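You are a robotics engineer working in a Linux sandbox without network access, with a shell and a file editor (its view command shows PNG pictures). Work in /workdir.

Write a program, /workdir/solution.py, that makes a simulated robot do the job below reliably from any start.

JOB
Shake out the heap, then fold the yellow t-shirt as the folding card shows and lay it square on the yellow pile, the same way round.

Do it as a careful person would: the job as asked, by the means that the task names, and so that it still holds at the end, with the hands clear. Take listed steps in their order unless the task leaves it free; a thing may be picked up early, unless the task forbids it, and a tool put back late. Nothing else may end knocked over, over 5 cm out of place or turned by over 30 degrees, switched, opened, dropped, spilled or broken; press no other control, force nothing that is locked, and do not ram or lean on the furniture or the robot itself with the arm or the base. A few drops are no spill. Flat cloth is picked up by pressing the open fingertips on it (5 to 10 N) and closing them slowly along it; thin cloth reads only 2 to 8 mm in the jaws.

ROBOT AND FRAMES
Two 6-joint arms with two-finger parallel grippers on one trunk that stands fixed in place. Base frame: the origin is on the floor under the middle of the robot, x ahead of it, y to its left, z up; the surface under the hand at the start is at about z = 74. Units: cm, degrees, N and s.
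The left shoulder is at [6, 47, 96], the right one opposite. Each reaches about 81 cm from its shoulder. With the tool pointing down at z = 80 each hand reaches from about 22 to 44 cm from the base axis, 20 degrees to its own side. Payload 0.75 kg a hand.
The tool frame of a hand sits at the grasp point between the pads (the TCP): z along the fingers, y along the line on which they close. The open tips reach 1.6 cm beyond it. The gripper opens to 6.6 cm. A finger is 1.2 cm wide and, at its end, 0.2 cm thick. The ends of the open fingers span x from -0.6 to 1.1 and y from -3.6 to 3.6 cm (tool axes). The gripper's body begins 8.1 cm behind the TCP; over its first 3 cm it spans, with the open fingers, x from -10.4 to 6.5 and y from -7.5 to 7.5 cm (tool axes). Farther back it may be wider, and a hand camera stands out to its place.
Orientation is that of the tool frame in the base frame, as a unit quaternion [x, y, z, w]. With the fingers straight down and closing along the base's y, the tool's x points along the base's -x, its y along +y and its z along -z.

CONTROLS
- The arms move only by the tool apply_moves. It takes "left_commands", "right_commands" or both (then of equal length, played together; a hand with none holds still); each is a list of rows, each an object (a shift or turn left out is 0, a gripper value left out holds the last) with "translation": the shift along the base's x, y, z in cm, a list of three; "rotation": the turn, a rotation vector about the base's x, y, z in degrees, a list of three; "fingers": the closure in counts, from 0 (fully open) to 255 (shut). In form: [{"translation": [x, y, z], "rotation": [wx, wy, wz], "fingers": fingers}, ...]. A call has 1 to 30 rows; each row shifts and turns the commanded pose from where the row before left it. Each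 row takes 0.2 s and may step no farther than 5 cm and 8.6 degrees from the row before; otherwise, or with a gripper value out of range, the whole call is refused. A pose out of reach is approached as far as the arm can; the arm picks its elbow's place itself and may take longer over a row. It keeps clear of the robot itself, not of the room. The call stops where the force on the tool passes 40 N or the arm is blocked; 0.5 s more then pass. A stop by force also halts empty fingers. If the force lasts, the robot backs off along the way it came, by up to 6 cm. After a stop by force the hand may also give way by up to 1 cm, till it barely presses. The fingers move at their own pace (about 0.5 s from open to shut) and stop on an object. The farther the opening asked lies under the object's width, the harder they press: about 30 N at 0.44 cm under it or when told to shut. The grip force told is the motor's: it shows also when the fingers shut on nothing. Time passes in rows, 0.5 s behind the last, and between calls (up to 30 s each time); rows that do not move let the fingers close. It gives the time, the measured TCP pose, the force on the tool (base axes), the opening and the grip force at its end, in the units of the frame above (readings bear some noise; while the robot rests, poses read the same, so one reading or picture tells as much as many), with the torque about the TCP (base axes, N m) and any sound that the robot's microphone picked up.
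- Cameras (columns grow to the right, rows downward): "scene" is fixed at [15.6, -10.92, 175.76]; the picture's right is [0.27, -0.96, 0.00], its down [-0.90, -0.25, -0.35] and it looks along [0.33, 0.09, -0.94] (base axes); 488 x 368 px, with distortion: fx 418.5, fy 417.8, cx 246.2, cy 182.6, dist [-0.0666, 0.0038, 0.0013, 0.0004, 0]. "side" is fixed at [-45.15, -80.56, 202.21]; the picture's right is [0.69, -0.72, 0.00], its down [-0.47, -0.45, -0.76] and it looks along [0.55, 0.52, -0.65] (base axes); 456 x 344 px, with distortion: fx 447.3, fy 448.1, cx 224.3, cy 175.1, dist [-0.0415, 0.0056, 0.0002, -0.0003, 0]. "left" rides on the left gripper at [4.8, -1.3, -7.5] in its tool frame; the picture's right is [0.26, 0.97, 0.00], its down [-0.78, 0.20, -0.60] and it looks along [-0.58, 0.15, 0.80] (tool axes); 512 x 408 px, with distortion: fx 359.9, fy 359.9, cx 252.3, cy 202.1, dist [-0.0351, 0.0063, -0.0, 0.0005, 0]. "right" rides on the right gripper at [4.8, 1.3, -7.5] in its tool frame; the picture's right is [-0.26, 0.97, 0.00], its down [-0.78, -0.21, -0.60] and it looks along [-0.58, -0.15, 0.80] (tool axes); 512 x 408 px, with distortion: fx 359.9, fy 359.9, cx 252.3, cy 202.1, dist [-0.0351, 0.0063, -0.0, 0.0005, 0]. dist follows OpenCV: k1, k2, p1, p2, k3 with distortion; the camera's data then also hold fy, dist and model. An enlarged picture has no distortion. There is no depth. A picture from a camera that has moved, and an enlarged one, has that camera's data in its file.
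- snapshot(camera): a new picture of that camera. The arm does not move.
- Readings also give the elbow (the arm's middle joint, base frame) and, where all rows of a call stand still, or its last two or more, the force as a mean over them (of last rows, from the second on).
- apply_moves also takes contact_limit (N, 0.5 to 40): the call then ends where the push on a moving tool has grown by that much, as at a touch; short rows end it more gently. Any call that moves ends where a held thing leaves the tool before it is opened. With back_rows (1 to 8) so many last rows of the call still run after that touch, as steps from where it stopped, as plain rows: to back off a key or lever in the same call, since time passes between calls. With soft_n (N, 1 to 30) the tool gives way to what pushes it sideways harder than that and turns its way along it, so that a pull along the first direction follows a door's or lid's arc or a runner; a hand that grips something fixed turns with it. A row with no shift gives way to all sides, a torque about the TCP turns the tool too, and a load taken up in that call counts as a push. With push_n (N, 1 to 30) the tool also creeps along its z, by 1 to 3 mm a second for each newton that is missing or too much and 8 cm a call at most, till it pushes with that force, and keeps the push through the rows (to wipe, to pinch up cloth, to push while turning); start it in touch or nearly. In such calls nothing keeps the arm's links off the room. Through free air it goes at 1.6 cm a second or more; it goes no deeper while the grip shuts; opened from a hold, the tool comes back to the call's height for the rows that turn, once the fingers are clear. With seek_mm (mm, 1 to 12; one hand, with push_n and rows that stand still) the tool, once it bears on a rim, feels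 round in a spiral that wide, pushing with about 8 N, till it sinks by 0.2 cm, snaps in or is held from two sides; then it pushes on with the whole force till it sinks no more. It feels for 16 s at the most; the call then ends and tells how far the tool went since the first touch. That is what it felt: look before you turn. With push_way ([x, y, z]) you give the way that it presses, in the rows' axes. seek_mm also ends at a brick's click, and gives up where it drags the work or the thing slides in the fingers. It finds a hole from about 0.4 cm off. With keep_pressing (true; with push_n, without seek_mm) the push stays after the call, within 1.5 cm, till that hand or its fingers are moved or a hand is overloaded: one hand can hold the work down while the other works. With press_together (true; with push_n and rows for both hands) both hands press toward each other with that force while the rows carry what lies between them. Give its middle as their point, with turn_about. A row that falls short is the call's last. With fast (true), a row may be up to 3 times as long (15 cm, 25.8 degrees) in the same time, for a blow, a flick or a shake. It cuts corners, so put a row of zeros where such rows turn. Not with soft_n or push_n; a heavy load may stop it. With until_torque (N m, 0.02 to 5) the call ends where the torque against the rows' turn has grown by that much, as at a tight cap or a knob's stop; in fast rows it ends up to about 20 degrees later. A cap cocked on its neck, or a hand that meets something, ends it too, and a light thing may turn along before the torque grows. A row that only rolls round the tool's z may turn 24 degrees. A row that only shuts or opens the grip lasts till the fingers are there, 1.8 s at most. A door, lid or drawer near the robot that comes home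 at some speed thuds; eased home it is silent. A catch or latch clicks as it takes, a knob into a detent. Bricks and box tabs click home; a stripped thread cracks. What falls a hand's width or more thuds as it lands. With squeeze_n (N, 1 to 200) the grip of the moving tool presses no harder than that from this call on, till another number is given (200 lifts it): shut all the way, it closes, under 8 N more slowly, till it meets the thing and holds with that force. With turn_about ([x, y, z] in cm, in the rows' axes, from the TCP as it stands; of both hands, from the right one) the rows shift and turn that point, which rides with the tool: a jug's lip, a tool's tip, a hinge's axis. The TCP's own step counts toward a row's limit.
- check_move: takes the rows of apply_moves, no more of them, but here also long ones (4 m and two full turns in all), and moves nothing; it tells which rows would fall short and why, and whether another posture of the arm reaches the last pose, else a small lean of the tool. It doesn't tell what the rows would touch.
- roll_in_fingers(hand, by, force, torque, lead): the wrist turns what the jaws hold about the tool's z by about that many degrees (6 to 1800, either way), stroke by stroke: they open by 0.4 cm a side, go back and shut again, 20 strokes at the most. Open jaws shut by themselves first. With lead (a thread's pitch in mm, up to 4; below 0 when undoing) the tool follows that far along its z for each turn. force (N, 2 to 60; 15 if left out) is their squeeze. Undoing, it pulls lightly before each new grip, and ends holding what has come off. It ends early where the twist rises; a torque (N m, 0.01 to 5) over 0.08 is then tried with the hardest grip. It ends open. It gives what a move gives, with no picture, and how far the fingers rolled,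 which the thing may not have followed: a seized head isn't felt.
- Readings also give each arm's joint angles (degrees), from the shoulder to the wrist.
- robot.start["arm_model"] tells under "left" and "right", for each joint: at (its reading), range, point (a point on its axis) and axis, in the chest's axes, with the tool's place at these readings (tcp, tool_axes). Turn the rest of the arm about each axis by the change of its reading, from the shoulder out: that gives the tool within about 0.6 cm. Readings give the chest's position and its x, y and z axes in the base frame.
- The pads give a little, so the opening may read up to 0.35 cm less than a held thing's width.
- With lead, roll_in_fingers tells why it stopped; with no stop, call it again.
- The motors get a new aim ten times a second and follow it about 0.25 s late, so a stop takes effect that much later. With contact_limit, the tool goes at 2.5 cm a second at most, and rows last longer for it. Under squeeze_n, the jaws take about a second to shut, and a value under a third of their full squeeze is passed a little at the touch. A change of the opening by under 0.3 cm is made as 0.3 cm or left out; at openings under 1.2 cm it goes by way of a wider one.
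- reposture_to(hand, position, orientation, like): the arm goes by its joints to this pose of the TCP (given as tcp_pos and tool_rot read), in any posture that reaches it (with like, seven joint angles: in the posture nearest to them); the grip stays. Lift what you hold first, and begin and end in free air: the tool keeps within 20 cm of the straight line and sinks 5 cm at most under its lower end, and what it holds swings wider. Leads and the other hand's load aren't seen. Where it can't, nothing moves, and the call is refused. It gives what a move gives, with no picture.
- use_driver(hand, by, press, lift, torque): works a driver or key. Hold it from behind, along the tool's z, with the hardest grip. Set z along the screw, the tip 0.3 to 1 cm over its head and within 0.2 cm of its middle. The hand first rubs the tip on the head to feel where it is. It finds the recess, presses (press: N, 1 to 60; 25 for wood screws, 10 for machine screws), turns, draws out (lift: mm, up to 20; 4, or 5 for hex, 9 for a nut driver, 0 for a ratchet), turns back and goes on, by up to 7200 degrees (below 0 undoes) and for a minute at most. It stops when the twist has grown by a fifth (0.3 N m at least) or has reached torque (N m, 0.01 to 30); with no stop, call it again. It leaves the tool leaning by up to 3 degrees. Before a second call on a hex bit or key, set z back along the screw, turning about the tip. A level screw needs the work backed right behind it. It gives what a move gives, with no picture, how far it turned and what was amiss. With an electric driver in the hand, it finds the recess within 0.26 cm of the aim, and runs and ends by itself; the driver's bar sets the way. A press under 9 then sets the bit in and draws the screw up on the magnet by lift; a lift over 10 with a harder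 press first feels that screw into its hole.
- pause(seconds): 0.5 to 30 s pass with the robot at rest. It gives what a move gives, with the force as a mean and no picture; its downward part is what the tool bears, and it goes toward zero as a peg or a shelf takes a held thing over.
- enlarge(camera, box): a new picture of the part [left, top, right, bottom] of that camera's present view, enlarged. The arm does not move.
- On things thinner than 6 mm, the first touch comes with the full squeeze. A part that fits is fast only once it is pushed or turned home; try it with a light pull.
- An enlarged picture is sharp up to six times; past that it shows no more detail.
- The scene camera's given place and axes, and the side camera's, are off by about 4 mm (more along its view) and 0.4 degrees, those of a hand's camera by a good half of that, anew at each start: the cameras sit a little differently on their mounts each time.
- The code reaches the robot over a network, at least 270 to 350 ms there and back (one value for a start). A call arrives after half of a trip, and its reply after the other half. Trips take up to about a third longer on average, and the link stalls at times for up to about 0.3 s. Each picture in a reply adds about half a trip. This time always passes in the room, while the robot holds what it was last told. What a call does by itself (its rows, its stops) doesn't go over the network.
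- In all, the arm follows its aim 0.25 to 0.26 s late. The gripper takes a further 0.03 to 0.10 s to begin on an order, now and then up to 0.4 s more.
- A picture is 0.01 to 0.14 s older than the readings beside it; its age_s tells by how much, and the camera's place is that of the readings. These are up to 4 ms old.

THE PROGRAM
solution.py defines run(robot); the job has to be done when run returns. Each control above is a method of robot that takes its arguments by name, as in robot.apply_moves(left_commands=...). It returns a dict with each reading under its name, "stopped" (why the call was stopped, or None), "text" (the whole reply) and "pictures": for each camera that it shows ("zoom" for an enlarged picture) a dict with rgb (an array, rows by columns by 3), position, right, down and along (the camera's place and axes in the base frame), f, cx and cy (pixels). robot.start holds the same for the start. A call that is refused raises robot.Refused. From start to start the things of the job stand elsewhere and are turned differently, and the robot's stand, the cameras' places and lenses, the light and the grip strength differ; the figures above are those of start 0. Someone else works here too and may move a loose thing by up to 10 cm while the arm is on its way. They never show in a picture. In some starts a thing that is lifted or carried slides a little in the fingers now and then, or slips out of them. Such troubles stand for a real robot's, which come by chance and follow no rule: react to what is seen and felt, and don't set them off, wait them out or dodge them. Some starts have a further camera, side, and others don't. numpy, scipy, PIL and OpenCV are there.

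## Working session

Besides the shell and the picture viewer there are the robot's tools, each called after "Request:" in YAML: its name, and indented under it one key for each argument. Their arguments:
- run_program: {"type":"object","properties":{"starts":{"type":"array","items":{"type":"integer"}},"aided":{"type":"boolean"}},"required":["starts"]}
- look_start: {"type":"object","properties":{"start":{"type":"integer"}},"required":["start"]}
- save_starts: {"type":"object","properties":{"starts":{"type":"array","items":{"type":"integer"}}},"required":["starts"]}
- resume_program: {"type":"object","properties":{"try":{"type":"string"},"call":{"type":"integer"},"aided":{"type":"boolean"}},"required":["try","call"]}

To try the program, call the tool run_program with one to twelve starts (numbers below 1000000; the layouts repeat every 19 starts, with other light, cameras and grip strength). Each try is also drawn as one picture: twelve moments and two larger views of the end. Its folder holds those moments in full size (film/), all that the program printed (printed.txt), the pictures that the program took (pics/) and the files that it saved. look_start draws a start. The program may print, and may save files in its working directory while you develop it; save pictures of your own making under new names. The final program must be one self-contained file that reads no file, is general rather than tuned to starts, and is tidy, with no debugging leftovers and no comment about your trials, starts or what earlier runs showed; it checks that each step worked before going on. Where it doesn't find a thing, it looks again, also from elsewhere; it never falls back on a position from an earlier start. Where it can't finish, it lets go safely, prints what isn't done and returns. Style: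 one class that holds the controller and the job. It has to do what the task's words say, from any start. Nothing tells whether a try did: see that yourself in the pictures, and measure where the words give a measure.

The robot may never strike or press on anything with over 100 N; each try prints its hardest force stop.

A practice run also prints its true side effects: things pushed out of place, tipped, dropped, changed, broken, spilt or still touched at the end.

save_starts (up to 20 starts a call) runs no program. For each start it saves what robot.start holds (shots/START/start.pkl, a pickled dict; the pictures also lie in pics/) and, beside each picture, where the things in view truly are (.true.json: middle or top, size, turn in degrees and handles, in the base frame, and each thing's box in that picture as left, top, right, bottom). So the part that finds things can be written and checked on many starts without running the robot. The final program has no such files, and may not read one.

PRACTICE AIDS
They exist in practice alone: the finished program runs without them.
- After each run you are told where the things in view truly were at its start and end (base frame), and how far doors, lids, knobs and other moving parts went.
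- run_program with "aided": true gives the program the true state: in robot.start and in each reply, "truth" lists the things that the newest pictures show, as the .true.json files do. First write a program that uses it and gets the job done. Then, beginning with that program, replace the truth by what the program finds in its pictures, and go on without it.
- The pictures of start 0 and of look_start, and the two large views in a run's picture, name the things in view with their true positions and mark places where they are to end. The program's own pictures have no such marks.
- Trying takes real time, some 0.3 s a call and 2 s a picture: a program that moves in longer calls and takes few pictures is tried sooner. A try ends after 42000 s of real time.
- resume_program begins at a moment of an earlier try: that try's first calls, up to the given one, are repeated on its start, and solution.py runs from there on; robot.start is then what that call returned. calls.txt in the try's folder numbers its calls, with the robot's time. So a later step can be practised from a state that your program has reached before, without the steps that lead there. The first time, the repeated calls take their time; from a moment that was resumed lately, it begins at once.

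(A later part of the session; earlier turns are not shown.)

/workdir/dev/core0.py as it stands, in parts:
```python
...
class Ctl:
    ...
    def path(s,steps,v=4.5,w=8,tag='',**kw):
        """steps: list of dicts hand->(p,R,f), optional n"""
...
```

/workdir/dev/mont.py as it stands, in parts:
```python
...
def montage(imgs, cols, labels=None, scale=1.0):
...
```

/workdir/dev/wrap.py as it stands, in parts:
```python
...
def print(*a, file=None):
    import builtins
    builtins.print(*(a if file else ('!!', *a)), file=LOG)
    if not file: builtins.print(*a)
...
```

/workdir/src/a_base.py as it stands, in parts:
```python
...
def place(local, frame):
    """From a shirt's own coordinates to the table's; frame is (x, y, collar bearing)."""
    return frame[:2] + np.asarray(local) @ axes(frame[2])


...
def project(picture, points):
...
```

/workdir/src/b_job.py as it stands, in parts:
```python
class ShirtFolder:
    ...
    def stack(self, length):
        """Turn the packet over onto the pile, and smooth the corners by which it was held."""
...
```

Request:
run_program:
  starts: [300,301,302,303,304,305,306,307,308,309,310,311]
  aided: false

```text
start 300: the program ran to its end; ended at 2082 s after 908 calls; force stops 0; side effects: none; picture: runs/057_start300/film.png
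truly, at the start (base frame, cm): yellow t-shirt middle [42.9, -1.2, 77.5], its own corners (two of the hem, then the upper outer ends) [[46.5, -6.6, 74.1], [40.9, -2.5, 74.1], [41.9, 9.4, 74.1], [46.2, 2.0, 74.1]], the middle of its top edge [44.8, 0.8, 81.6], 17% lying open; folded yellow t-shirt middle [38.8, 27.7, 77.1], turned -84.0 degrees; folded yellow t-shirt middle [40.0, 28.6, 75.0], turned -87.0 degrees; azurite box middle [37.7, -47.6, 75.7], turned -83.0 degrees; malachite box middle [28.5, -47.6, 75.7], turned -96.0 degrees
truly, at the end (base frame, cm): yellow t-shirt middle [36.1, 27.9, 79.7], its own corners (two of the hem, then the upper outer ends) [[43.8, 33.0, 78.7], [49.5, 20.7, 79.5], [36.7, 29.6, 78.6], [37.7, 27.3, 79.6]], the middle of its top edge [47.2, 30.1, 78.3], 26% lying open; amethyst box middle [28.5, -57.8, 75.7], turned -85.0 degrees; brown carton left bottom flap middle [30.0, -73.5, 74.8], turned to 0.0 degrees (shut 90.0, open 0.0); brown carton front bottom flap middle [29.6, -77.0, 74.2], turned to 0.0 degrees (shut 90.0, open 0.0); pyrite box middle [37.7, -57.8, 75.7], turned -93.0 degrees; brown carton left wall middle [38.0, -73.5, 74.8], turned to 2.0 degrees (shut 90.0, open 0.0); malachite box middle [28.5, -47.6, 75.7], turned -96.0 degrees; brown carton middle [38.0, -77.0, 74.2], turned -90.0 degrees; azurite box middle [37.7, -47.6, 75.7], turned -83.0 degrees; brown carton back bottom flap middle [29.6, -91.0, 75.1], turned to 0.0 degrees (shut 90.0, open 0.0); brown carton left top flap middle [46.0, -73.5, 74.8], turned to 0.0 degrees (shut 90.0, open 0.0); brown carton front top flap middle [46.4, -77.0, 74.2], turned to 0.0 degrees (shut 90.0, open 0.0); brown carton back wall middle [38.0, -91.0, 75.1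], turned to 178.0 degrees (shut 90.0, open 0.0)
truly, parts that move: brown carton left bottom flap turns from 90 (shut) to 0 (open) degrees: 0 at the start, 0 to 0 on the way, 0 at the end; brown carton left wall turns from 90 (shut) to 0 (open) degrees: 2 at the start, 2 to 2 on the way, 2 at the end; brown carton left top flap turns from 90 (shut) to 0 (open) degrees: 0 at the start, 0 to 0 on the way, 0 at the end; brown carton back bottom flap turns from 90 (shut) to 0 (open) degrees: 0 at the start, 0 to 0 on the way, 0 at the end; brown carton back wall turns from 90 (shut) to 0 (open) degrees: 178 at the start, 178 to 178 on the way, 178 at the end; brown carton front bottom flap turns from 90 (shut) to 0 (open) degrees: 0 at the start, 0 to 0 on the way, 0 at the end; brown carton front top flap turns from 90 (shut) to 0 (open) degrees: 0 at the start, 0 to 0 on the way, 0 at the end
A step went wrong: a part of the shirt is out of reach.
A step went wrong: a part of the shirt is out of reach.
A step went wrong: a hand did not get where it was sent.
A step went wrong: a move was stopped (stopped in row 12 (left hand): the arm was blocked; the commanded pose is now the measured one).
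A step went wrong: the shirt slipped from the fingers.
A step went wrong: the shirt slipped from the fingers.
A step went wrong: the shirt is not to be seen.
A step went wrong: the shirt slipped from the fingers.

start 301: the program ran to its end; ended at 891 s after 394 calls; force stops 0; side effects: none; picture: runs/057_start301/film.png
truly, at the start (base frame, cm): yellow t-shirt middle [49.2, 9.1, 77.5], its own corners (two of the hem, then the upper outer ends) [[53.4, 4.1, 74.1], [47.3, 7.5, 74.1], [46.8, 19.4, 74.1], [52.1, 12.6, 74.1]], the middle of its top edge [50.8, 11.3, 81.6], 17% lying open; folded yellow t-shirt middle [44.1, 31.8, 77.1], turned -83.0 degrees; folded yellow t-shirt middle [45.3, 32.7, 75.0], turned -86.0 degrees; malachite box middle [33.5, -42.6, 75.7], turned -96.0 degrees; azurite box middle [42.7, -42.6, 75.7], turned -83.0 degrees; folding card middle [73.7, 20.7, 88.5], turned -101.0 degrees
truly, at the end (base frame, cm): yellow t-shirt middle [43.9, 33.5, 79.6], its own corners (two of the hem, then the upper outer ends) [[54.3, 38.2, 78.9], [58.3, 30.5, 78.1], [44.7, 35.3, 78.6], [44.7, 31.6, 80.4]], the middle of its top edge [54.4, 35.7, 78.8], 27% lying open; brown carton left bottom flap middle [35.0, -68.5, 74.8], turned to 0.0 degrees (shut 90.0, open 0.0); brown carton front bottom flap middle [34.6, -72.0, 74.2], turned to 0.0 degrees (shut 90.0, open 0.0); brown carton back bottom flap middle [34.6, -86.0, 75.1], turned to 0.0 degrees (shut 90.0, open 0.0); brown carton left wall middle [43.0, -68.5, 74.8], turned to 2.0 degrees (shut 90.0, open 0.0); brown carton middle [43.0, -72.0, 74.2], turned -90.0 degrees; pyrite box middle [42.7, -52.8, 75.7], turned -93.0 degrees; malachite box middle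 [33.5, -42.6, 75.7], turned -96.0 degrees; brown carton back wall middle [43.0, -86.0, 75.1], turned to 178.0 degrees (shut 90.0, open 0.0); brown carton left top flap middle [51.0, -68.5, 74.8], turned to 0.0 degrees (shut 90.0, open 0.0)
truly, parts that move: brown carton left bottom flap turns from 90 (shut) to 0 (open) degrees: 0 at the start, 0 to 0 on the way, 0 at the end; brown carton front bottom flap turns from 90 (shut) to 0 (open) degrees: 0 at the start, 0 to 0 on the way, 0 at the end; brown carton back bottom flap turns from 90 (shut) to 0 (open) degrees: 0 at the start, 0 to 0 on the way, 0 at the end; brown carton left wall turns from 90 (shut) to 0 (open) degrees: 2 at the start, 2 to 2 on the way, 2 at the end; brown carton back wall turns from 90 (shut) to 0 (open) degrees: 178 at the start, 178 to 178 on the way, 178 at the end; brown carton left top flap turns from 90 (shut) to 0 (open) degrees: 0 at the start, 0 to 0 on the way, 0 at the end
A step went wrong: the shirt does not lie square on the pile.

start 302: the program ran to its end; ended at 385 s after 196 calls; force stops 0; side effects: none; picture: runs/057_start302/film.png
truly, at the start (base frame, cm): yellow t-shirt middle [39.3, -3.4, 77.5], its own corners (two of the hem, then the upper outer ends) [[41.0, -9.7, 74.1], [36.9, -4.1, 74.1], [41.8, 6.9, 74.1], [43.5, -1.5, 74.1]], the middle of its top edge [41.7, -2.1, 81.6], 17% lying open; folded yellow t-shirt middle [38.4, 34.9, 77.1], turned -100.0 degrees; folded yellow t-shirt middle [39.4, 34.5, 75.0], turned -103.0 degrees; folding card middle [69.3, 21.8, 88.5], turned -77.0 degrees
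truly, at the end (base frame, cm): yellow t-shirt middle [37.1, 34.5, 79.5], its own corners (two of the hem, then the upper outer ends) [[47.3, 35.0, 78.7], [47.7, 25.3, 79.0], [35.1, 34.1, 78.7], [38.9, 29.7, 79.9]], the middle of its top edge [48.1, 31.3, 80.0], 27% lying open; amethyst box middle [28.5, -57.8, 75.7], turned -85.0 degrees; brown carton left bottom flap middle [30.0, -73.5, 74.8], turned to 0.0 degrees (shut 90.0, open 0.0); brown carton front bottom flap middle [29.6, -77.0, 74.2], turned to 0.0 degrees (shut 90.0, open 0.0); pyrite box middle [37.7, -57.8, 75.7], turned -93.0 degrees; brown carton left wall middle [38.0, -73.5, 74.8], turned to 2.0 degrees (shut 90.0, open 0.0); malachite box middle [28.5, -47.6, 75.7], turned -96.0 degrees; brown carton middle [38.0, -77.0, 74.2], turned -90.0 degrees; azurite box middle [37.7, -47.6, 75.7], turned -83.0 degrees; brown carton back bottom flap middle [29.6, -91.0, 75.1], turned to 0.0 degrees (shut 90.0, open 0.0); brown carton left top flap middle [46.0, -73.5, 74.8], turned to 0.0 degrees (shut 90.0, open 0.0); brown carton front top flap middle [46.4, -77.0, 74.2], turned to 0.0 degrees (shut 90.0, open 0.0); brown carton back wall middle [38.0, -91.0, 75.1], turned to 178.0 degrees (shut 90.0, open 0.0); folded yellow t-shirt middle [38.5, 34.5, 77.1], turned -97.0 degrees
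truly, parts that move: brown carton left bottom flap turns from 90 (shut) to 0 (open) degrees: 0 at the start, 0 to 0 on the way, 0 at the end; brown carton front bottom flap turns from 90 (shut) to 0 (open) degrees: 0 at the start, 0 to 0 on the way, 0 at the end; brown carton left wall turns from 90 (shut) to 0 (open) degrees: 2 at the start, 2 to 2 on the way, 2 at the end; brown carton back bottom flap turns from 90 (shut) to 0 (open) degrees: 0 at the start, 0 to 0 on the way, 0 at the end; brown carton left top flap turns from 90 (shut) to 0 (open) degrees: 0 at the start, 0 to 0 on the way, 0 at the end; brown carton front top flap turns from 90 (shut) to 0 (open) degrees: 0 at the start, 0 to 0 on the way, 0 at the end; brown carton back wall turns from 90 (shut) to 0 (open) degrees: 178 at the start, 178 to 178 on the way, 178 at the end

start 303: the program ran to its end; ended at 1268 s after 556 calls; force stops 0; side effects: none; picture: runs/057_start303/film.png
truly, at the start (base frame, cm): yellow t-shirt middle [39.7, 5.2, 77.5], its own corners (two of the hem, then the upper outer ends) [[42.9, -0.4, 74.1], [37.6, 4.0, 74.1], [39.4, 15.9, 74.1], [43.2, 8.1, 74.1]], the middle of its top edge [41.7, 7.1, 81.6], 17% lying open; folded yellow t-shirt middle [47.5, 33.4, 77.1], turned -112.0 degrees; folded yellow t-shirt middle [48.5, 33.7, 75.0], turned -115.0 degrees; folding card middle [77.1, 22.8, 88.5], turned -94.0 degrees; malachite box middle [33.5, -42.6, 75.7], turned -96.0 degrees
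truly, at the end (base frame, cm): yellow t-shirt middle [43.5, 35.4, 79.5], its own corners (two of the hem, then the upper outer ends) [[53.1, 34.2, 79.1], [53.1, 27.8, 79.7], [43.6, 36.1, 78.7], [44.5, 32.5, 79.1]], the middle of its top edge [53.5, 32.3, 79.0], 26% lying open; brown carton left bottom flap middle [35.0, -68.5, 74.8], turned to 0.0 degrees (shut 90.0, open 0.0); amethyst box middle [33.5, -52.8, 75.7], turned -85.0 degrees; brown carton front bottom flap middle [34.6, -72.0, 74.2], turned to 0.0 degrees (shut 90.0, open 0.0); brown carton left wall middle [43.0, -68.5, 74.8], turned to 2.0 degrees (shut 90.0, open 0.0); pyrite box middle [42.7, -52.8, 75.7], turned -93.0 degrees; brown carton middle [43.0, -72.0, 74.2], turned -90.0 degrees; malachite box middle [33.5, -42.6, 75.7], turned -96.0 degrees; brown carton back bottom flap middle [34.6, -86.0, 75.1], turned to 0.0 degrees (shut 90.0, open 0.0); brown carton back wall middle [43.0, -86.0, 75.1], turned to 178.0 degrees (shut 90.0, open 0.0); brown carton left top flap middle [51.0, -68.5, 74.8], turned to 0.0 degrees (shut 90.0, open 0.0); azurite box middle [42.7, -42.6, 75.7], turned -83.0 degrees
truly, parts that move: brown carton left bottom flap turns from 90 (shut) to 0 (open) degrees: 0 at the start, 0 to 0 on the way, 0 at the end; brown carton front bottom flap turns from 90 (shut) to 0 (open) degrees: 0 at the start, 0 to 0 on the way, 0 at the end; brown carton left wall turns from 90 (shut) to 0 (open) degrees: 2 at the start, 2 to 2 on the way, 2 at the end; brown carton back bottom flap turns from 90 (shut) to 0 (open) degrees: 0 at the start, 0 to 0 on the way, 0 at the end; brown carton back wall turns from 90 (shut) to 0 (open) degrees: 178 at the start, 178 to 178 on the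 way, 178 at the end; brown carton left top flap turns from 90 (shut) to 0 (open) degrees: 0 at the start, 0 to 0 on the way, 0 at the end
A step went wrong: the shirt does not lie open.
A step went wrong: some layers slipped from the fingers.
A step went wrong: the fingers did not catch the cloth.

start 304: the program ran to its end; ended at 691 s after 310 calls; force stops 0; side effects: none; picture: runs/057_start304/film.png
truly, at the start (base frame, cm): yellow t-shirt middle [40.8, -9.1, 77.5], its own corners (two of the hem, then the upper outer ends) [[42.4, -15.5, 74.1], [38.4, -9.7, 74.1], [43.3, 1.2, 74.1], [45.0, -7.3, 74.1]], the middle of its top edge [43.2, -7.9, 81.6], 17% lying open; folded yellow t-shirt middle [40.5, 24.6, 77.1], turned -85.0 degrees; folded yellow t-shirt middle [41.7, 25.4, 75.0], turned -88.0 degrees; azurite box middle [42.7, -52.6, 75.7], turned -83.0 degrees; folding card middle [73.0, 14.4, 88.5], turned -95.0 degrees; label feeder middle [58.6, -58.0, 77.7], turned -90.0 degrees; pyrite box middle [42.7, -62.8, 75.7], turned -93.0 degrees
truly, at the end (base frame, cm): yellow t-shirt middle [38.4, 23.7, 79.6], its own corners (two of the hem, then the upper outer ends) [[45.7, 27.9, 79.8], [49.7, 15.0, 79.4], [42.1, 23.1, 79.1], [40.8, 22.7, 80.5]], the middle of its top edge [49.4, 24.1, 78.5], 26% lying open; amethyst box middle [33.5, -62.8, 75.7], turned -85.0 degrees; malachite box middle [33.5, -52.6, 75.7], turned -96.0 degrees; brown carton left bottom flap middle [35.0, -78.5, 74.8], turned to 0.0 degrees (shut 90.0, open 0.0); pyrite box middle [42.7, -62.8, 75.7], turned -93.0 degrees; brown carton front bottom flap middle [34.6, -82.0, 74.2], turned to 0.0 degrees (shut 90.0, open 0.0); azurite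 box middle [42.7, -52.6, 75.7], turned -83.0 degrees; brown carton left wall middle [43.0, -78.5, 74.8], turned to 2.0 degrees (shut 90.0, open 0.0); brown carton middle [43.0, -82.0, 74.2], turned -90.0 degrees; brown carton back bottom flap middle [34.6, -96.0, 75.1], turned to 0.0 degrees (shut 90.0, open 0.0)
truly, parts that move: brown carton left bottom flap turns from 90 (shut) to 0 (open) degrees: 0 at the start, 0 to 0 on the way, 0 at the end; brown carton front bottom flap turns from 90 (shut) to 0 (open) degrees: 0 at the start, 0 to 0 on the way, 0 at the end; brown carton left wall turns from 90 (shut) to 0 (open) degrees: 2 at the start, 2 to 2 on the way, 2 at the end; brown carton left top flap turns from 90 (shut) to 0 (open) degrees: 0 at the start, 0 to 0 on the way, 0 at the end; brown carton back bottom flap turns from 90 (shut) to 0 (open) degrees: 0 at the start, 0 to 0 on the way, 0 at the end
A step went wrong: the shirt does not lie smooth and face up on the pile.

start 305: the program ran to its end; ended at 2232 s after 978 calls; force stops 0; side effects: none; picture: runs/057_start305/film.png
truly, at the start (base frame, cm): yellow t-shirt middle [46.6, -0.7, 77.5], its own corners (two of the hem, then the upper outer ends) [[51.2, -5.2, 74.1], [44.9, -2.4, 74.1], [43.4, 9.5, 74.1], [49.2, 3.1, 74.1]], the middle of its top edge [48.0, 1.6, 81.6], 17% lying open; folded yellow t-shirt middle [46.7, 21.6, 77.1], turned -80.0 degrees; folded yellow t-shirt middle [47.8, 22.8, 75.0], turned -83.0 degrees
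truly, at the end (base frame, cm): yellow t-shirt middle [38.5, -11.6, 73.6], its own corners (two of the hem, then the upper outer ends) [[48.2, -28.7, 74.2], [59.6, -11.6, 74.2], [39.9, 4.8, 74.2], [24.6, -26.3, 62.8]], the middle of its top edge [23.3, 0.9, 70.3], 71% lying open; amethyst box middle [33.5, -62.8, 75.7], turned -85.0 degrees; malachite box middle [33.5, -52.6, 75.7], turned -96.0 degrees; brown carton left bottom flap middle [35.0, -78.5, 74.8], turned to 0.0 degrees (shut 90.0, open 0.0); pyrite box middle [42.7, -62.8, 75.7], turned -93.0 degrees; brown carton front bottom flap middle [34.6, -82.0, 74.2], turned to 0.0 degrees (shut 90.0, open 0.0); azurite box middle [42.7, -52.6, 75.7], turned -83.0 degrees; brown carton left wall middle [43.0, -78.5, 74.8], turned to 2.0 degrees (shut 90.0, open 0.0)
truly, parts that move: brown carton left bottom flap turns from 90 (shut) to 0 (open) degrees: 0 at the start, 0 to 0 on the way, 0 at the end; brown carton left wall turns from 90 (shut) to 0 (open) degrees: 2 at the start, 2 to 2 on the way, 2 at the end; brown carton front bottom flap turns from 90 (shut) to 0 (open) degrees: 0 at the start, 0 to 0 on the way, 0 at the end; brown carton left top flap turns from 90 (shut) to 0 (open) degrees: 0 at the start, 0 to 0 on the way, 0 at the end; brown carton back bottom flap turns from 90 (shut) to 0 (open) degrees: 0 at the start, 0 to 0 on the way, 0 at the end
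A step went wrong: the shirt slipped from the fingers.
A step went wrong: the shirt stays rumpled.
A step went wrong: some layers slipped from the fingers.
A step went wrong: a hand did not get where it was sent.
A step went wrong: the fingers did not catch the cloth.
A step went wrong: the shirt slipped from the fingers.
A step went wrong: the fingers did not catch the cloth.
A step went wrong: the shirt did not come to lie open.
Not done: the shirt does not lie neatly folded on its pile.

start 306: the program ran to its end; ended at 452 s after 212 calls; force stops 0; side effects: none; picture: runs/057_start306/film.png
truly, at the start (base frame, cm): yellow t-shirt middle [42.2, -2.9, 77.5], its own corners (two of the hem, then the upper outer ends) [[42.4, -9.4, 74.1], [39.8, -3.0, 74.1], [46.9, 6.6, 74.1], [46.7, -2.0, 74.1]], the middle of its top edge [44.8, -2.2, 81.6], 17% lying open; folded yellow t-shirt middle [51.0, 27.2, 77.1], turned -73.0 degrees; folded yellow t-shirt middle [52.0, 28.5, 75.0], turned -75.0 degrees
truly, at the end (base frame, cm): yellow t-shirt middle [51.9, 27.3, 79.5], its own corners (two of the hem, then the upper outer ends) [[60.4, 33.3, 79.7], [66.1, 26.1, 77.9], [51.1, 27.7, 79.2], [50.1, 22.1, 80.2]], the middle of its top edge [61.9, 32.1, 79.3], 26% lying open; amethyst box middle [33.5, -62.8, 75.7], turned -85.0 degrees; malachite box middle [33.5, -52.6, 75.7], turned -96.0 degrees; brown carton left bottom flap middle [35.0, -78.5, 74.8], turned to 0.0 degrees (shut 90.0, open 0.0); brown carton front bottom flap middle [34.6, -82.0, 74.2], turned to 0.0 degrees (shut 90.0, open 0.0); pyrite box middle [42.7, -62.8, 75.7], turned -93.0 degrees; brown carton left wall middle [43.0, -78.5, 74.8], turned to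 2.0 degrees (shut 90.0, open 0.0); azurite box middle [42.7, -52.6, 75.7], turned -83.0 degrees; brown carton middle [43.0, -82.0, 74.2], turned -90.0 degrees; brown carton back bottom flap middle [34.7, -96.0, 75.1], turned to 0.0 degrees (shut 90.0, open 0.0)
truly, parts that move: brown carton left bottom flap turns from 90 (shut) to 0 (open) degrees: 0 at the start, 0 to 0 on the way, 0 at the end; brown carton left wall turns from 90 (shut) to 0 (open) degrees: 2 at the start, 2 to 2 on the way, 2 at the end; brown carton front bottom flap turns from 90 (shut) to 0 (open) degrees: 0 at the start, 0 to 0 on the way, 0 at the end; brown carton left top flap turns from 90 (shut) to 0 (open) degrees: 0 at the start, 0 to 0 on the way, 0 at the end; brown carton front top flap turns from 90 (shut) to 0 (open) degrees: 0 at the start, 0 to 0 on the way, 0 at the end; brown carton back bottom flap turns from 90 (shut) to 0 (open) degrees: 0 at the start, 0 to 0 on the way, 0 at the end

start 307: the program ran to its end; ended at 1623 s after 701 calls; force stops 0; side effects: none; picture: runs/057_start307/film.png
truly, at the start (base frame, cm): yellow t-shirt middle [44.9, -8.4, 77.5], its own corners (two of the hem, then the upper outer ends) [[47.4, -14.4, 74.1], [42.6, -9.3, 74.1], [45.9, 2.2, 74.1], [48.7, -5.9, 74.1]], the middle of its top edge [47.1, -6.7, 81.6], 17% lying open; folded yellow t-shirt middle [40.7, 22.7, 77.1], turned -85.0 degrees; folded yellow t-shirt middle [41.9, 23.5, 75.0], turned -87.0 degrees
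truly, at the end (base frame, cm): yellow t-shirt middle [35.9, 22.3, 79.5], its own corners (two of the hem, then the upper outer ends) [[42.0, 28.9, 79.1], [49.1, 15.0, 79.1], [42.1, 23.8, 78.8], [35.0, 20.4, 79.3]], the middle of its top edge [47.1, 23.5, 78.3], 28% lying open; amethyst box middle [33.5, -62.8, 75.7], turned -85.0 degrees; malachite box middle [33.5, -52.6, 75.7], turned -96.0 degrees; brown carton left bottom flap middle [35.0, -78.5, 74.8], turned to 0.0 degrees (shut 90.0, open 0.0); pyrite box middle [42.7, -62.8, 75.7], turned -93.0 degrees; brown carton front bottom flap middle [34.6, -82.0, 74.2], turned to 0.0 degrees (shut 90.0, open 0.0); azurite box middle [42.7, -52.6, 75.7], turned -83.0 degrees; brown carton left wall middle [43.0, -78.5, 74.8], turned to 2.0 degrees (shut 90.0, open 0.0); brown carton middle [43.0, -82.0, 74.2], turned -90.0 degrees
truly, parts that move: brown carton left bottom flap turns from 90 (shut) to 0 (open) degrees: 0 at the start, 0 to 0 on the way, 0 at the end; brown carton left wall turns from 90 (shut) to 0 (open) degrees: 2 at the start, 2 to 2 on the way, 2 at the end; brown carton left top flap turns from 90 (shut) to 0 (open) degrees: 0 at the start, 0 to 0 on the way, 0 at the end; brown carton front bottom flap turns from 90 (shut) to 0 (open) degrees: 0 at the start, 0 to 0 on the way, 0 at the end
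A step went wrong: the shirt did not come to lie flat.
A step went wrong: the shirt does not lie square on the pile.
A step went wrong: the shirt did not come to lie open.
A step went wrong: some layers slipped from the fingers.

start 308: the program ran to its end; ended at 347 s after 175 calls; force stops 0; side effects: none; picture: runs/057_start308/film.png
truly, at the start (base frame, cm): yellow t-shirt middle [39.3, -1.8, 77.5], its own corners (two of the hem, then the upper outer ends) [[40.6, -8.1, 74.1], [36.9, -2.3, 74.1], [42.3, 8.4, 74.1], [43.6, -0.1, 74.1]], the middle of its top edge [41.7, -0.6, 81.6], 17% lying open; folded yellow t-shirt middle [37.4, 36.3, 77.1], turned -85.0 degrees; folded yellow t-shirt middle [38.6, 37.1, 75.0], turned -87.0 degrees; folding card middle [67.6, 3.1, 88.5], turned -74.0 degrees; azurite box middle [37.7, -47.6, 75.7], turned -83.0 degrees; malachite box middle [28.5, -47.6, 75.7], turned -96.0 degrees; label feeder middle [53.6, -53.0, 77.7], turned -90.0 degrees
truly, at the end (base frame, cm): yellow t-shirt middle [34.1, 37.2, 80.0], its own corners (two of the hem, then the upper outer ends) [[42.4, 36.7, 78.9], [30.4, 46.1, 77.6], [39.2, 29.4, 78.2], [33.4, 32.9, 79.6]], the middle of its top edge [47.0, 36.1, 78.3], 26% lying open; amethyst box middle [28.5, -57.8, 75.7], turned -85.0 degrees; brown carton left bottom flap middle [30.0, -73.5, 74.8], turned to 0.0 degrees (shut 90.0, open 0.0); brown carton front bottom flap middle [29.6, -77.0, 74.2], turned to 0.0 degrees (shut 90.0, open 0.0); pyrite box middle [37.7, -57.8, 75.7], turned -93.0 degrees; brown carton left wall middle [38.0, -73.5, 74.8], turned to 2.0 degrees (shut 90.0, open 0.0); malachite box middle [28.5, -47.6, 75.7], turned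 -96.0 degrees; brown carton middle [38.0, -77.0, 74.2], turned -90.0 degrees; azurite box middle [37.7, -47.6, 75.7], turned -83.0 degrees; brown carton back bottom flap middle [29.7, -91.0, 75.1], turned to 0.0 degrees (shut 90.0, open 0.0); brown carton left top flap middle [46.0, -73.5, 74.8], turned to 0.0 degrees (shut 90.0, open 0.0); brown carton front top flap middle [46.4, -77.0, 74.2], turned to 0.0 degrees (shut 90.0, open 0.0); folded yellow t-shirt middle [38.7, 36.1, 77.1], turned -89.0 degrees; brown carton back wall middle [38.0, -91.0, 75.1], turned to 178.0 degrees (shut 90.0, open 0.0); folded yellow t-shirt middle [39.5, 35.9, 75.0], turned -91.0 degrees
truly, parts that move: brown carton left bottom flap turns from 90 (shut) to 0 (open) degrees: 0 at the start, 0 to 0 on the way, 0 at the end; brown carton front bottom flap turns from 90 (shut) to 0 (open) degrees: 0 at the start, 0 to 0 on the way, 0 at the end; brown carton left wall turns from 90 (shut) to 0 (open) degrees: 2 at the start, 2 to 2 on the way, 2 at the end; brown carton back bottom flap turns from 90 (shut) to 0 (open) degrees: 0 at the start, 0 to 0 on the way, 0 at the end; brown carton left top flap turns from 90 (shut) to 0 (open) degrees: 0 at the start, 0 to 0 on the way, 0 at the end; brown carton front top flap turns from 90 (shut) to 0 (open) degrees: 0 at the start, 0 to 0 on the way, 0 at the end; brown carton back wall turns from 90 (shut) to 0 (open) degrees: 178 at the start, 178 to 178 on the way, 178 at the end

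start 309: the program ran to its end; ended at 435 s after 211 calls; force stops 0; side effects: none; picture: runs/057_start309/film.png
truly, at the start (base frame, cm): yellow t-shirt middle [41.0, 1.0, 77.5], its own corners (two of the hem, then the upper outer ends) [[45.1, -4.0, 74.1], [39.1, -0.5, 74.1], [38.9, 11.4, 74.1], [44.0, 4.5, 74.1]], the middle of its top edge [42.6, 3.2, 81.6], 17% lying open; folded yellow t-shirt middle [46.2, 42.4, 77.1], turned -90.0 degrees; folded yellow t-shirt middle [47.1, 42.7, 75.0], turned -92.0 degrees; malachite box middle [33.5, -42.6, 75.7], turned -96.0 degrees; azurite box middle [42.7, -42.6, 75.7], turned -83.0 degrees
truly, at the end (base frame, cm): yellow t-shirt middle [44.6, 41.5, 79.9], its own corners (two of the hem, then the upper outer ends) [[44.4, 31.2, 74.2], [55.7, 39.8, 78.5], [46.1, 38.1, 78.7], [42.0, 44.6, 81.9]], the middle of its top edge [57.4, 42.9, 78.3], 27% lying open; brown carton left bottom flap middle [35.0, -68.5, 74.8], turned to 0.0 degrees (shut 90.0, open 0.0); brown carton front bottom flap middle [34.6, -72.0, 74.2], turned to 0.0 degrees (shut 90.0, open 0.0); brown carton left wall middle [43.0, -68.5, 74.8], turned to 2.0 degrees (shut 90.0, open 0.0); brown carton back bottom flap middle [34.6, -86.0, 75.1], turned to 0.0 degrees (shut 90.0, open 0.0); brown carton middle [43.0, -72.0, 74.2], turned -90.0 degrees; malachite box middle [33.5, -42.6, 75.7], turned -96.0 degrees; brown carton back wall middle [43.0, -86.0, 75.1], turned to 178.0 degrees (shut 90.0, open 0.0); brown carton left top flap middle [51.0, -68.5, 74.8], turned to 0.0 degrees (shut 90.0, open 0.0); folded yellow t-shirt middle [48.4, 42.7, 77.1], turned -88.0 degrees
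truly, parts that move: brown carton left bottom flap turns from 90 (shut) to 0 (open) degrees: 0 at the start, 0 to 0 on the way, 0 at the end; brown carton front bottom flap turns from 90 (shut) to 0 (open) degrees: 0 at the start, 0 to 0 on the way, 0 at the end; brown carton left wall turns from 90 (shut) to 0 (open) degrees: 2 at the start, 2 to 2 on the way, 2 at the end; brown carton back bottom flap turns from 90 (shut) to 0 (open) degrees: 0 at the start, 0 to 0 on the way, 0 at the end; brown carton back wall turns from 90 (shut) to 0 (open) degrees: 178 at the start, 178 to 178 on the way, 178 at the end; brown carton left top flap turns from 90 (shut) to 0 (open) degrees: 0 at the start, 0 to 0 on the way, 0 at the end

start 310: the program ran to its end; ended at 2189 s after 898 calls; force stops 0; side effects: none; picture: runs/057_start310/film.png
truly, at the start (base frame, cm): yellow t-shirt middle [47.6, -6.5, 77.5], its own corners (two of the hem, then the upper outer ends) [[52.3, -11.0, 74.1], [45.9, -8.2, 74.1], [44.4, 3.7, 74.1], [50.2, -2.7, 74.1]], the middle of its top edge [49.0, -4.1, 81.6], 17% lying open; folded yellow t-shirt middle [43.3, 25.6, 77.1], turned -87.0 degrees; folded yellow t-shirt middle [44.2, 26.2, 75.0], turned -90.0 degrees; malachite box middle [33.5, -52.6, 75.7], turned -96.0 degrees; azurite box middle [42.7, -52.6, 75.7], turned -83.0 degrees
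truly, at the end (base frame, cm): yellow t-shirt middle [41.3, -15.7, 75.6], its own corners (two of the hem, then the upper outer ends) [[43.1, -34.9, 75.2], [39.7, -18.6, 74.5], [45.0, 9.1, 74.1], [40.5, -23.1, 74.1]], the middle of its top edge [34.1, -6.8, 74.2], 35% lying open; amethyst box middle [33.5, -62.8, 75.7], turned -85.0 degrees; malachite box middle [33.5, -52.6, 75.7], turned -96.0 degrees; brown carton left bottom flap middle [35.0, -78.5, 74.8], turned to 0.0 degrees (shut 90.0, open 0.0); pyrite box middle [42.7, -62.8, 75.7], turned -93.0 degrees; brown carton front bottom flap middle [34.6, -82.0, 74.2], turned to 0.0 degrees (shut 90.0, open 0.0); azurite box middle [42.7, -52.6, 75.7], turned -83.0 degrees; brown carton left wall middle [43.0, -78.5, 74.8], turned to 2.0 degrees (shut 90.0, open 0.0); brown carton middle [43.0, -82.0, 74.2], turned -90.0 degrees; brown carton left top flap middle [51.0, -78.5, 74.8], turned to 0.0 degrees (shut 90.0, open 0.0)
truly, parts that move: brown carton left wall turns from 90 (shut) to 0 (open) degrees: 2 at the start, 2 to 2 on the way, 2 at the end; brown carton left bottom flap turns from 90 (shut) to 0 (open) degrees: 0 at the start, 0 to 0 on the way, 0 at the end; brown carton left top flap turns from 90 (shut) to 0 (open) degrees: 0 at the start, 0 to 0 on the way, 0 at the end; brown carton back bottom flap turns from 90 (shut) to 0 (open) degrees: 0 at the start, 0 to 0 on the way, 0 at the end; brown carton front bottom flap turns from 90 (shut) to 0 (open) degrees: 0 at the start, 0 to 0 on the way, 0 at the end
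A step went wrong: the shirt stays rumpled.
A step went wrong: the shirt slipped from the fingers.
A step went wrong: the shirt stays rumpled.
A step went wrong: the shirt stays rumpled.
A step went wrong: the shirt stays rumpled.
A step went wrong: the shirt slipped from the fingers.
A step went wrong: the fingers did not catch the cloth.
A step went wrong: the shirt stays rumpled.
A step went wrong: the shirt stays rumpled.
A step went wrong: the shirt stays rumpled.
A step went wrong: the shirt stays rumpled.
A step went wrong: a hand did not get where it was sent.
Not done: the shirt does not lie neatly folded on its pile.

start 311: the program ran to its end; ended at 448 s after 222 calls; force stops 0; side effects: none; picture: runs/057_start311/film.png
truly, at the start (base frame, cm): yellow t-shirt middle [44.1, 7.4, 77.5], its own corners (two of the hem, then the upper outer ends) [[46.2, 1.2, 74.1], [41.8, 6.6, 74.1], [45.7, 17.9, 74.1], [48.1, 9.6, 74.1]], the middle of its top edge [46.4, 8.8, 81.6], 17% lying open; folded yellow t-shirt middle [52.7, 39.7, 77.1], turned -100.0 degrees; folded yellow t-shirt middle [53.7, 39.2, 75.0], turned -102.0 degrees; malachite box middle [38.5, -37.6, 75.7], turned -96.0 degrees; azurite box middle [47.7, -37.6, 75.7], turned -83.0 degrees
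truly, at the end (base frame, cm): yellow t-shirt middle [51.1, 40.7, 79.6], its own corners (two of the hem, then the upper outer ends) [[59.3, 39.8, 79.8], [60.3, 30.5, 79.2], [53.2, 39.6, 79.3], [47.6, 41.3, 81.2]], the middle of its top edge [61.6, 37.3, 79.3], 27% lying open; brown carton left bottom flap middle [40.0, -63.5, 74.8], turned to 0.0 degrees (shut 90.0, open 0.0); brown carton front bottom flap middle [39.6, -67.0, 74.2], turned to 0.0 degrees (shut 90.0, open 0.0); brown carton back bottom flap middle [39.6, -81.0, 75.1], turned to 0.0 degrees (shut 90.0, open 0.0); amethyst box middle [38.5, -47.8, 75.7], turned -85.0 degrees; brown carton left wall middle [48.0, -63.5, 74.8], turned to 2.0 degrees (shut 90.0, open 0.0); brown carton middle [48.0, -67.0, 74.2], turned -90.0 degrees; brown carton back wall middle [48.0, -81.0, 75.1], turned to 178.0 degrees (shut 90.0, open 0.0)
truly, parts that move: brown carton left bottom flap turns from 90 (shut) to 0 (open) degrees: 0 at the start, 0 to 0 on the way, 0 at the end; brown carton front bottom flap turns from 90 (shut) to 0 (open) degrees: 0 at the start, 0 to 0 on the way, 0 at the end; brown carton back bottom flap turns from 90 (shut) to 0 (open) degrees: 0 at the start, 0 to 0 on the way, 0 at the end; brown carton left wall turns from 90 (shut) to 0 (open) degrees: 2 at the start, 2 to 2 on the way, 2 at the end; brown carton back wall turns from 90 (shut) to 0 (open) degrees: 178 at the start, 178 to 178 on the way, 178 at the end; brown carton left top flap turns from 90 (shut) to 0 (open) degrees: 0 at the start, 0 to 0 on the way, 0 at the end; brown carton front top flap turns from 90 (shut) to 0 (open) degrees: 0 at the start, 0 to 0 on the way, 0 at the end
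```

```bash
cd /workdir; for k in 300 301 302 303 304 305 306 307 308 309 310 311; do d=runs/057_start$k; echo $k $(ls $d/pics/*.png | wc -l) first $(stat -c %y $(ls $d/pics/*.png | head -1) | cut -c12-19) last $(stat -c %y $d/film.png | cut -c12-19) $(tail -1 $d/calls.txt | cut -c1-60); done; ls runs/057_start302 runs/057_start302/film; ls runs/057_start302/pics | tail -8
```

```text
300 289 first 00:00:00 last 00:00:00 908 2081.4 s snapshot
301 136 first 00:00:00 last 00:00:00 394 891.0 s snapshot
302 75 first 00:00:00 last 00:00:00 196 384.6 s snapshot
303 184 first 00:00:00 last 00:00:00 556 1268.0 s snapshot
304 108 first 00:00:00 last 00:00:00 310 690.3 s snapshot
305 307 first 00:00:00 last 00:00:00 978 2231.2 s snapshot
306 80 first 00:00:00 last 00:00:00 212 452.0 s snapshot
307 228 first 00:00:00 last 00:00:00 701 1622.8 s snapshot
308 68 first 00:00:00 last 00:00:00 175 347.0 s snapshot
309 76 first 00:00:00 last 00:00:00 211 434.9 s snapshot
310 266 first 00:00:00 last 00:00:00 898 2188.4 s apply_moves
311 84 first 00:00:00 last 00:00:00 222 447.5 s snapshot
runs/057_start302:
calls.txt
film
film.png
pics
printed.txt
solution.py

runs/057_start302/film:
00_0s.png
01_32s.png
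02_56s.png
03_86s.png
04_104s.png
05_145s.png
06_179s.png
07_222s.png
08_255s.png
09_322s.png
10_361s.png
11_385s.png
216_scene.json
216_scene.png
217_side.json
217_side.png
222_scene.json
222_scene.png
223_side.json
223_side.png
```

```bash
cd /workdir; cat runs/057_start302/pics/222_scene.json; echo; cat dev/mont.py; python -c "
import cv2
print(cv2.imread('/workdir/runs/057_start302/film.png').shape, cv2.imread('/workdir/runs/057_start302/film/11_385s.png').shape)"; sed -n 150,200p runs/057_start309/calls.txt | cut -c1-150 | head -20
```

```text
{"position": [15.51, -9.65, 204.91], "right": [0.495, -0.8689, 0.0], "down": [-0.8394, -0.4782, -0.2583], "along": [0.2245, 0.1279, -0.9661], "f": 463.7, "cx": 246.2, "cy": 182.6, "fy": 462.9, "dist": [-0.0666, 0.0038, 0.0013, 0.0004, 0], "model": "radial", "age_s": 0.044}
import cv2, numpy as np, sys
def montage(imgs, cols, labels=None, scale=1.0):
    h=max(i.shape[0] for i in imgs); w=max(i.shape[1] for i in imgs)
    rows=(len(imgs)+cols-1)//cols
    M=np.zeros((rows*h,cols*w,3),np.uint8)
    for k,i in enumerate(imgs):
        r,c=divmod(k,cols)
        M[r*h:r*h+i.shape[0],c*w:c*w+i.shape[1]]=i
        if labels: cv2.putText(M,str(labels[k]),(c*w+4,r*h+18),0,0.6,(0,0,255),2)
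    if scale!=1: M=cv2.resize(M,None,fx=scale,fy=scale,interpolation=cv2.INTER_AREA)
    return M
if __name__=='__main__':
    out=sys.argv[1]; cols=int(sys.argv[2]); scale=float(sys.argv[3]); fs=sys.argv[4:]
    cv2.imwrite(out,montage([cv2.imread(f) for f in fs],cols,[f.split('/')[-1][:-4] for f in fs],scale))
(1000, 1280, 3) (400, 640, 3)
150 310.6 s apply_moves
151 312.7 s apply_moves
152 313.1 s snapshot
153 313.6 s snapshot
154 315.2 s check_move
155 317.6 s apply_moves
156 320.1 s apply_moves
157 322.2 s apply_moves
158 322.5 s snapshot
159 323.1 s snapshot
160 324.5 s check_move
161 327.4 s apply_moves
162 329.9 s apply_moves
163 332.2 s apply_moves
164 332.6 s snapshot
165 333.1 s snapshot
166 337.9 s apply_moves
167 341.4 s apply_moves
168 348.4 s apply_moves
169 349.5 s apply_moves
```

View /workdir/runs/057_start309/film.png

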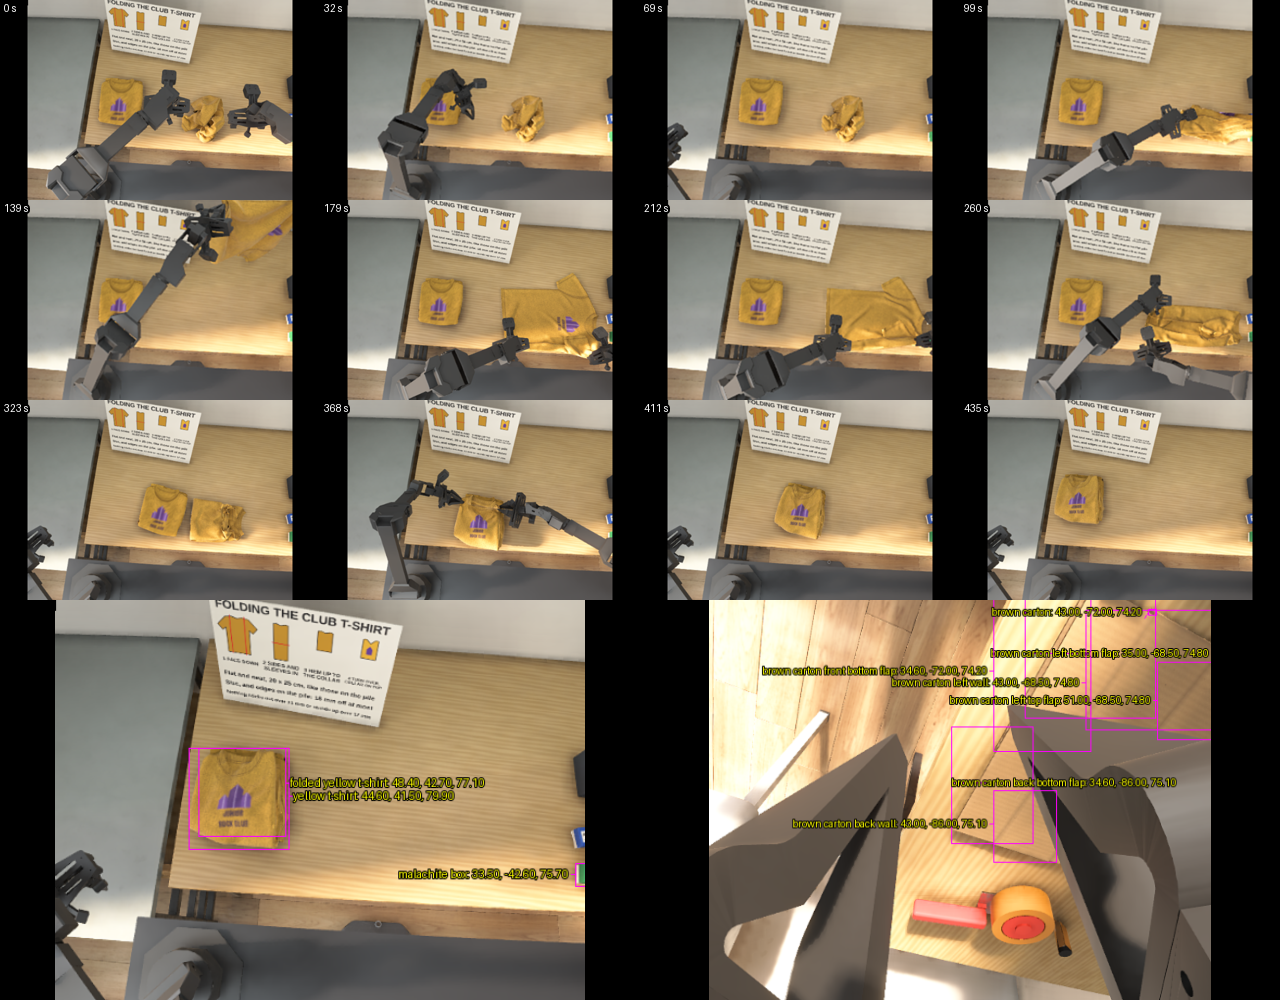

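```bash
cd /workdir; cat > tmp/fin.py <<'EOF'
import sys,glob,json,re,os; sys.path.insert(0,'/workdir/dev'); sys.path.insert(0,'/workdir')
from mont import montage
exec(open('/workdir/src/a_base.py').read())
def load(f):
    p=json.load(open(f[:-4]+'.json')); p['rgb']=cv2.imread(f)[:,:,::-1].copy()
    for k in ('position','right','down','along'): p[k]=np.array(p[k])
    return p
def files(run,k,cam): return sorted(glob.glob(f'/workdir/runs/{run}_start{k}/pics/*_{cam}.png'),key=lambda f:int(os.path.basename(f).split('_')[0]))
def crop(p,c,z=79,r=19,S=300):
    u,v=project(p,np.r_[c[:2],z]); d=(np.r_[c[:2],z]-p['position'])@p['along']; h=r*p['f']/d
    M=np.array([[S/2/h,0,S/2-u*S/2/h],[0,S/2/h,S/2-v*S/2/h]])
    return cv2.warpAffine(p['rgb'][:,:,::-1],M,(S,S),flags=cv2.INTER_CUBIC)
def top(p,frame,z,r=19,S=300):
    g=(np.arange(S)-S/2)/S*2*r; U,V=np.meshgrid(-g,-g)
    pts=place(np.stack([U,V],-1),frame); px=project(p,np.dstack([pts,np.full((S,S),z)])).astype(np.float32)
    return cv2.remap(p['rgb'][:,:,::-1].copy(),px[...,0],px[...,1],cv2.INTER_CUBIC)
END={300:(36.1,27.9),301:(43.9,33.5),302:(37.1,34.5),303:(43.5,35.4),304:(38.4,23.7),306:(51.9,27.3),307:(35.9,22.3),308:(34.1,37.2),309:(44.6,41.5),311:(51.1,40.7)}
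if __name__=='__main__':
    ims=[];lab=[]
    for k,c in END.items():
        for cam in ('scene','side'):
            ims.append(crop(load(files('057',k,cam)[-1]),np.array(c)+(1.5,0),S=310)); lab.append(f'{k} {cam}')
    cv2.imwrite('/workdir/tmp/a.png',montage(ims,4,lab,1))
EOF
python tmp/fin.py
```

```text
(no output)
```

View /workdir/tmp/a.png

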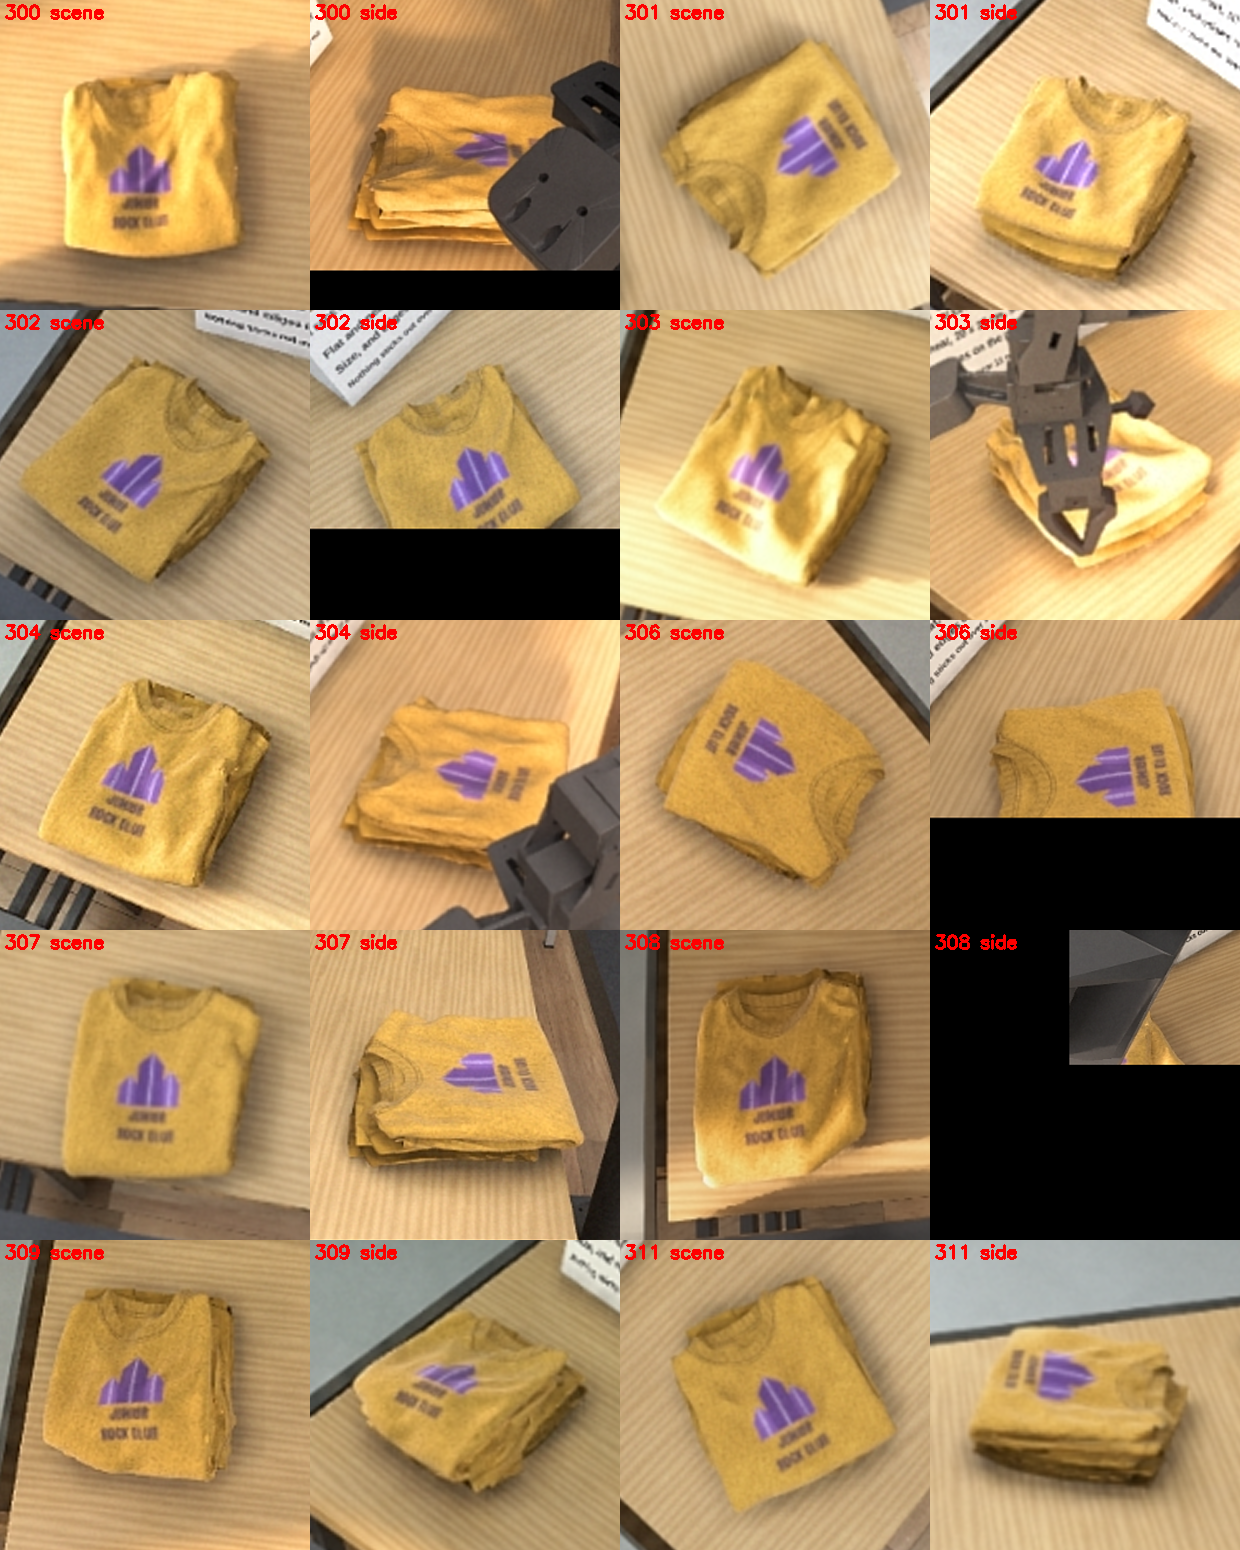

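```bash
cd /workdir; cat > tmp/seq.py <<'EOF'
import sys; sys.path.insert(0,'/workdir/tmp')
from fin import *
def timeline(run,k):
    fs=sorted(glob.glob(f'/workdir/runs/{run}_start{k}/pics/*.png'),key=lambda f:int(os.path.basename(f).split('_')[0]))
    fs=[f for f in fs if not os.path.basename(f).startswith('000_')]
    cs=[l.split() for l in open(f'/workdir/runs/{run}_start{k}/calls.txt')]
    cs=[c for c in cs if len(c)>3 and c[3] in('snapshot','enlarge')]
    assert len(cs)==len(fs),(len(cs),len(fs))
    return [(int(c[0]),float(c[1]),f) for c,f in zip(cs,fs)]
def scenes(run,k):
    T=timeline(run,k)
    return [(c,t,f,T[i+1][2]) for i,(c,t,f) in enumerate(T) if f.endswith('scene.png')]
def quick(p,px=2.0,box=(72,16,50,-55),z=74.4):
    X,Y=np.meshgrid(np.arange(box[0],box[1],-1/px),np.arange(box[2],box[3],-1/px),indexing='ij')
    q=project(p,np.dstack([X,Y,np.full(X.shape,z)])).astype(np.float32)
    return cv2.remap(p['rgb'][:,:,::-1].copy(),q[...,0],q[...,1],cv2.INTER_LINEAR)
if __name__=='__main__':
    run=os.environ.get('RUN','057'); px=float(os.environ.get('PX',1.7)); box=eval(os.environ.get('BOX','72,16,50,-55')); ims=[];lab=[]
    for a in sys.argv[1:]:
        k,r=a.split(':'); S=scenes(run,int(k))
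        for part in r.split(','):
            cam=3 if part.endswith('s') else 2; part=part.rstrip('s')
            lo,hi=(part.split('-')*2)[:2] if '-' in part else (part,part)
            for i in range(int(lo),min(int(hi)+1,len(S))):
                im=quick(load(S[i][cam]),px,box); cv2.putText(im,f'{k[-2:]}:{i} {S[i][1]:.0f}s',(2,11),0,0.42,(255,0,0),1); ims.append(im)
        print(k,len(S))
    cv2.imwrite('/workdir/tmp/a.png',montage(ims,int(os.environ.get('COLS',8)),None,1))
EOF
python tmp/seq.py 310:0-63
```

```text
310 120
```

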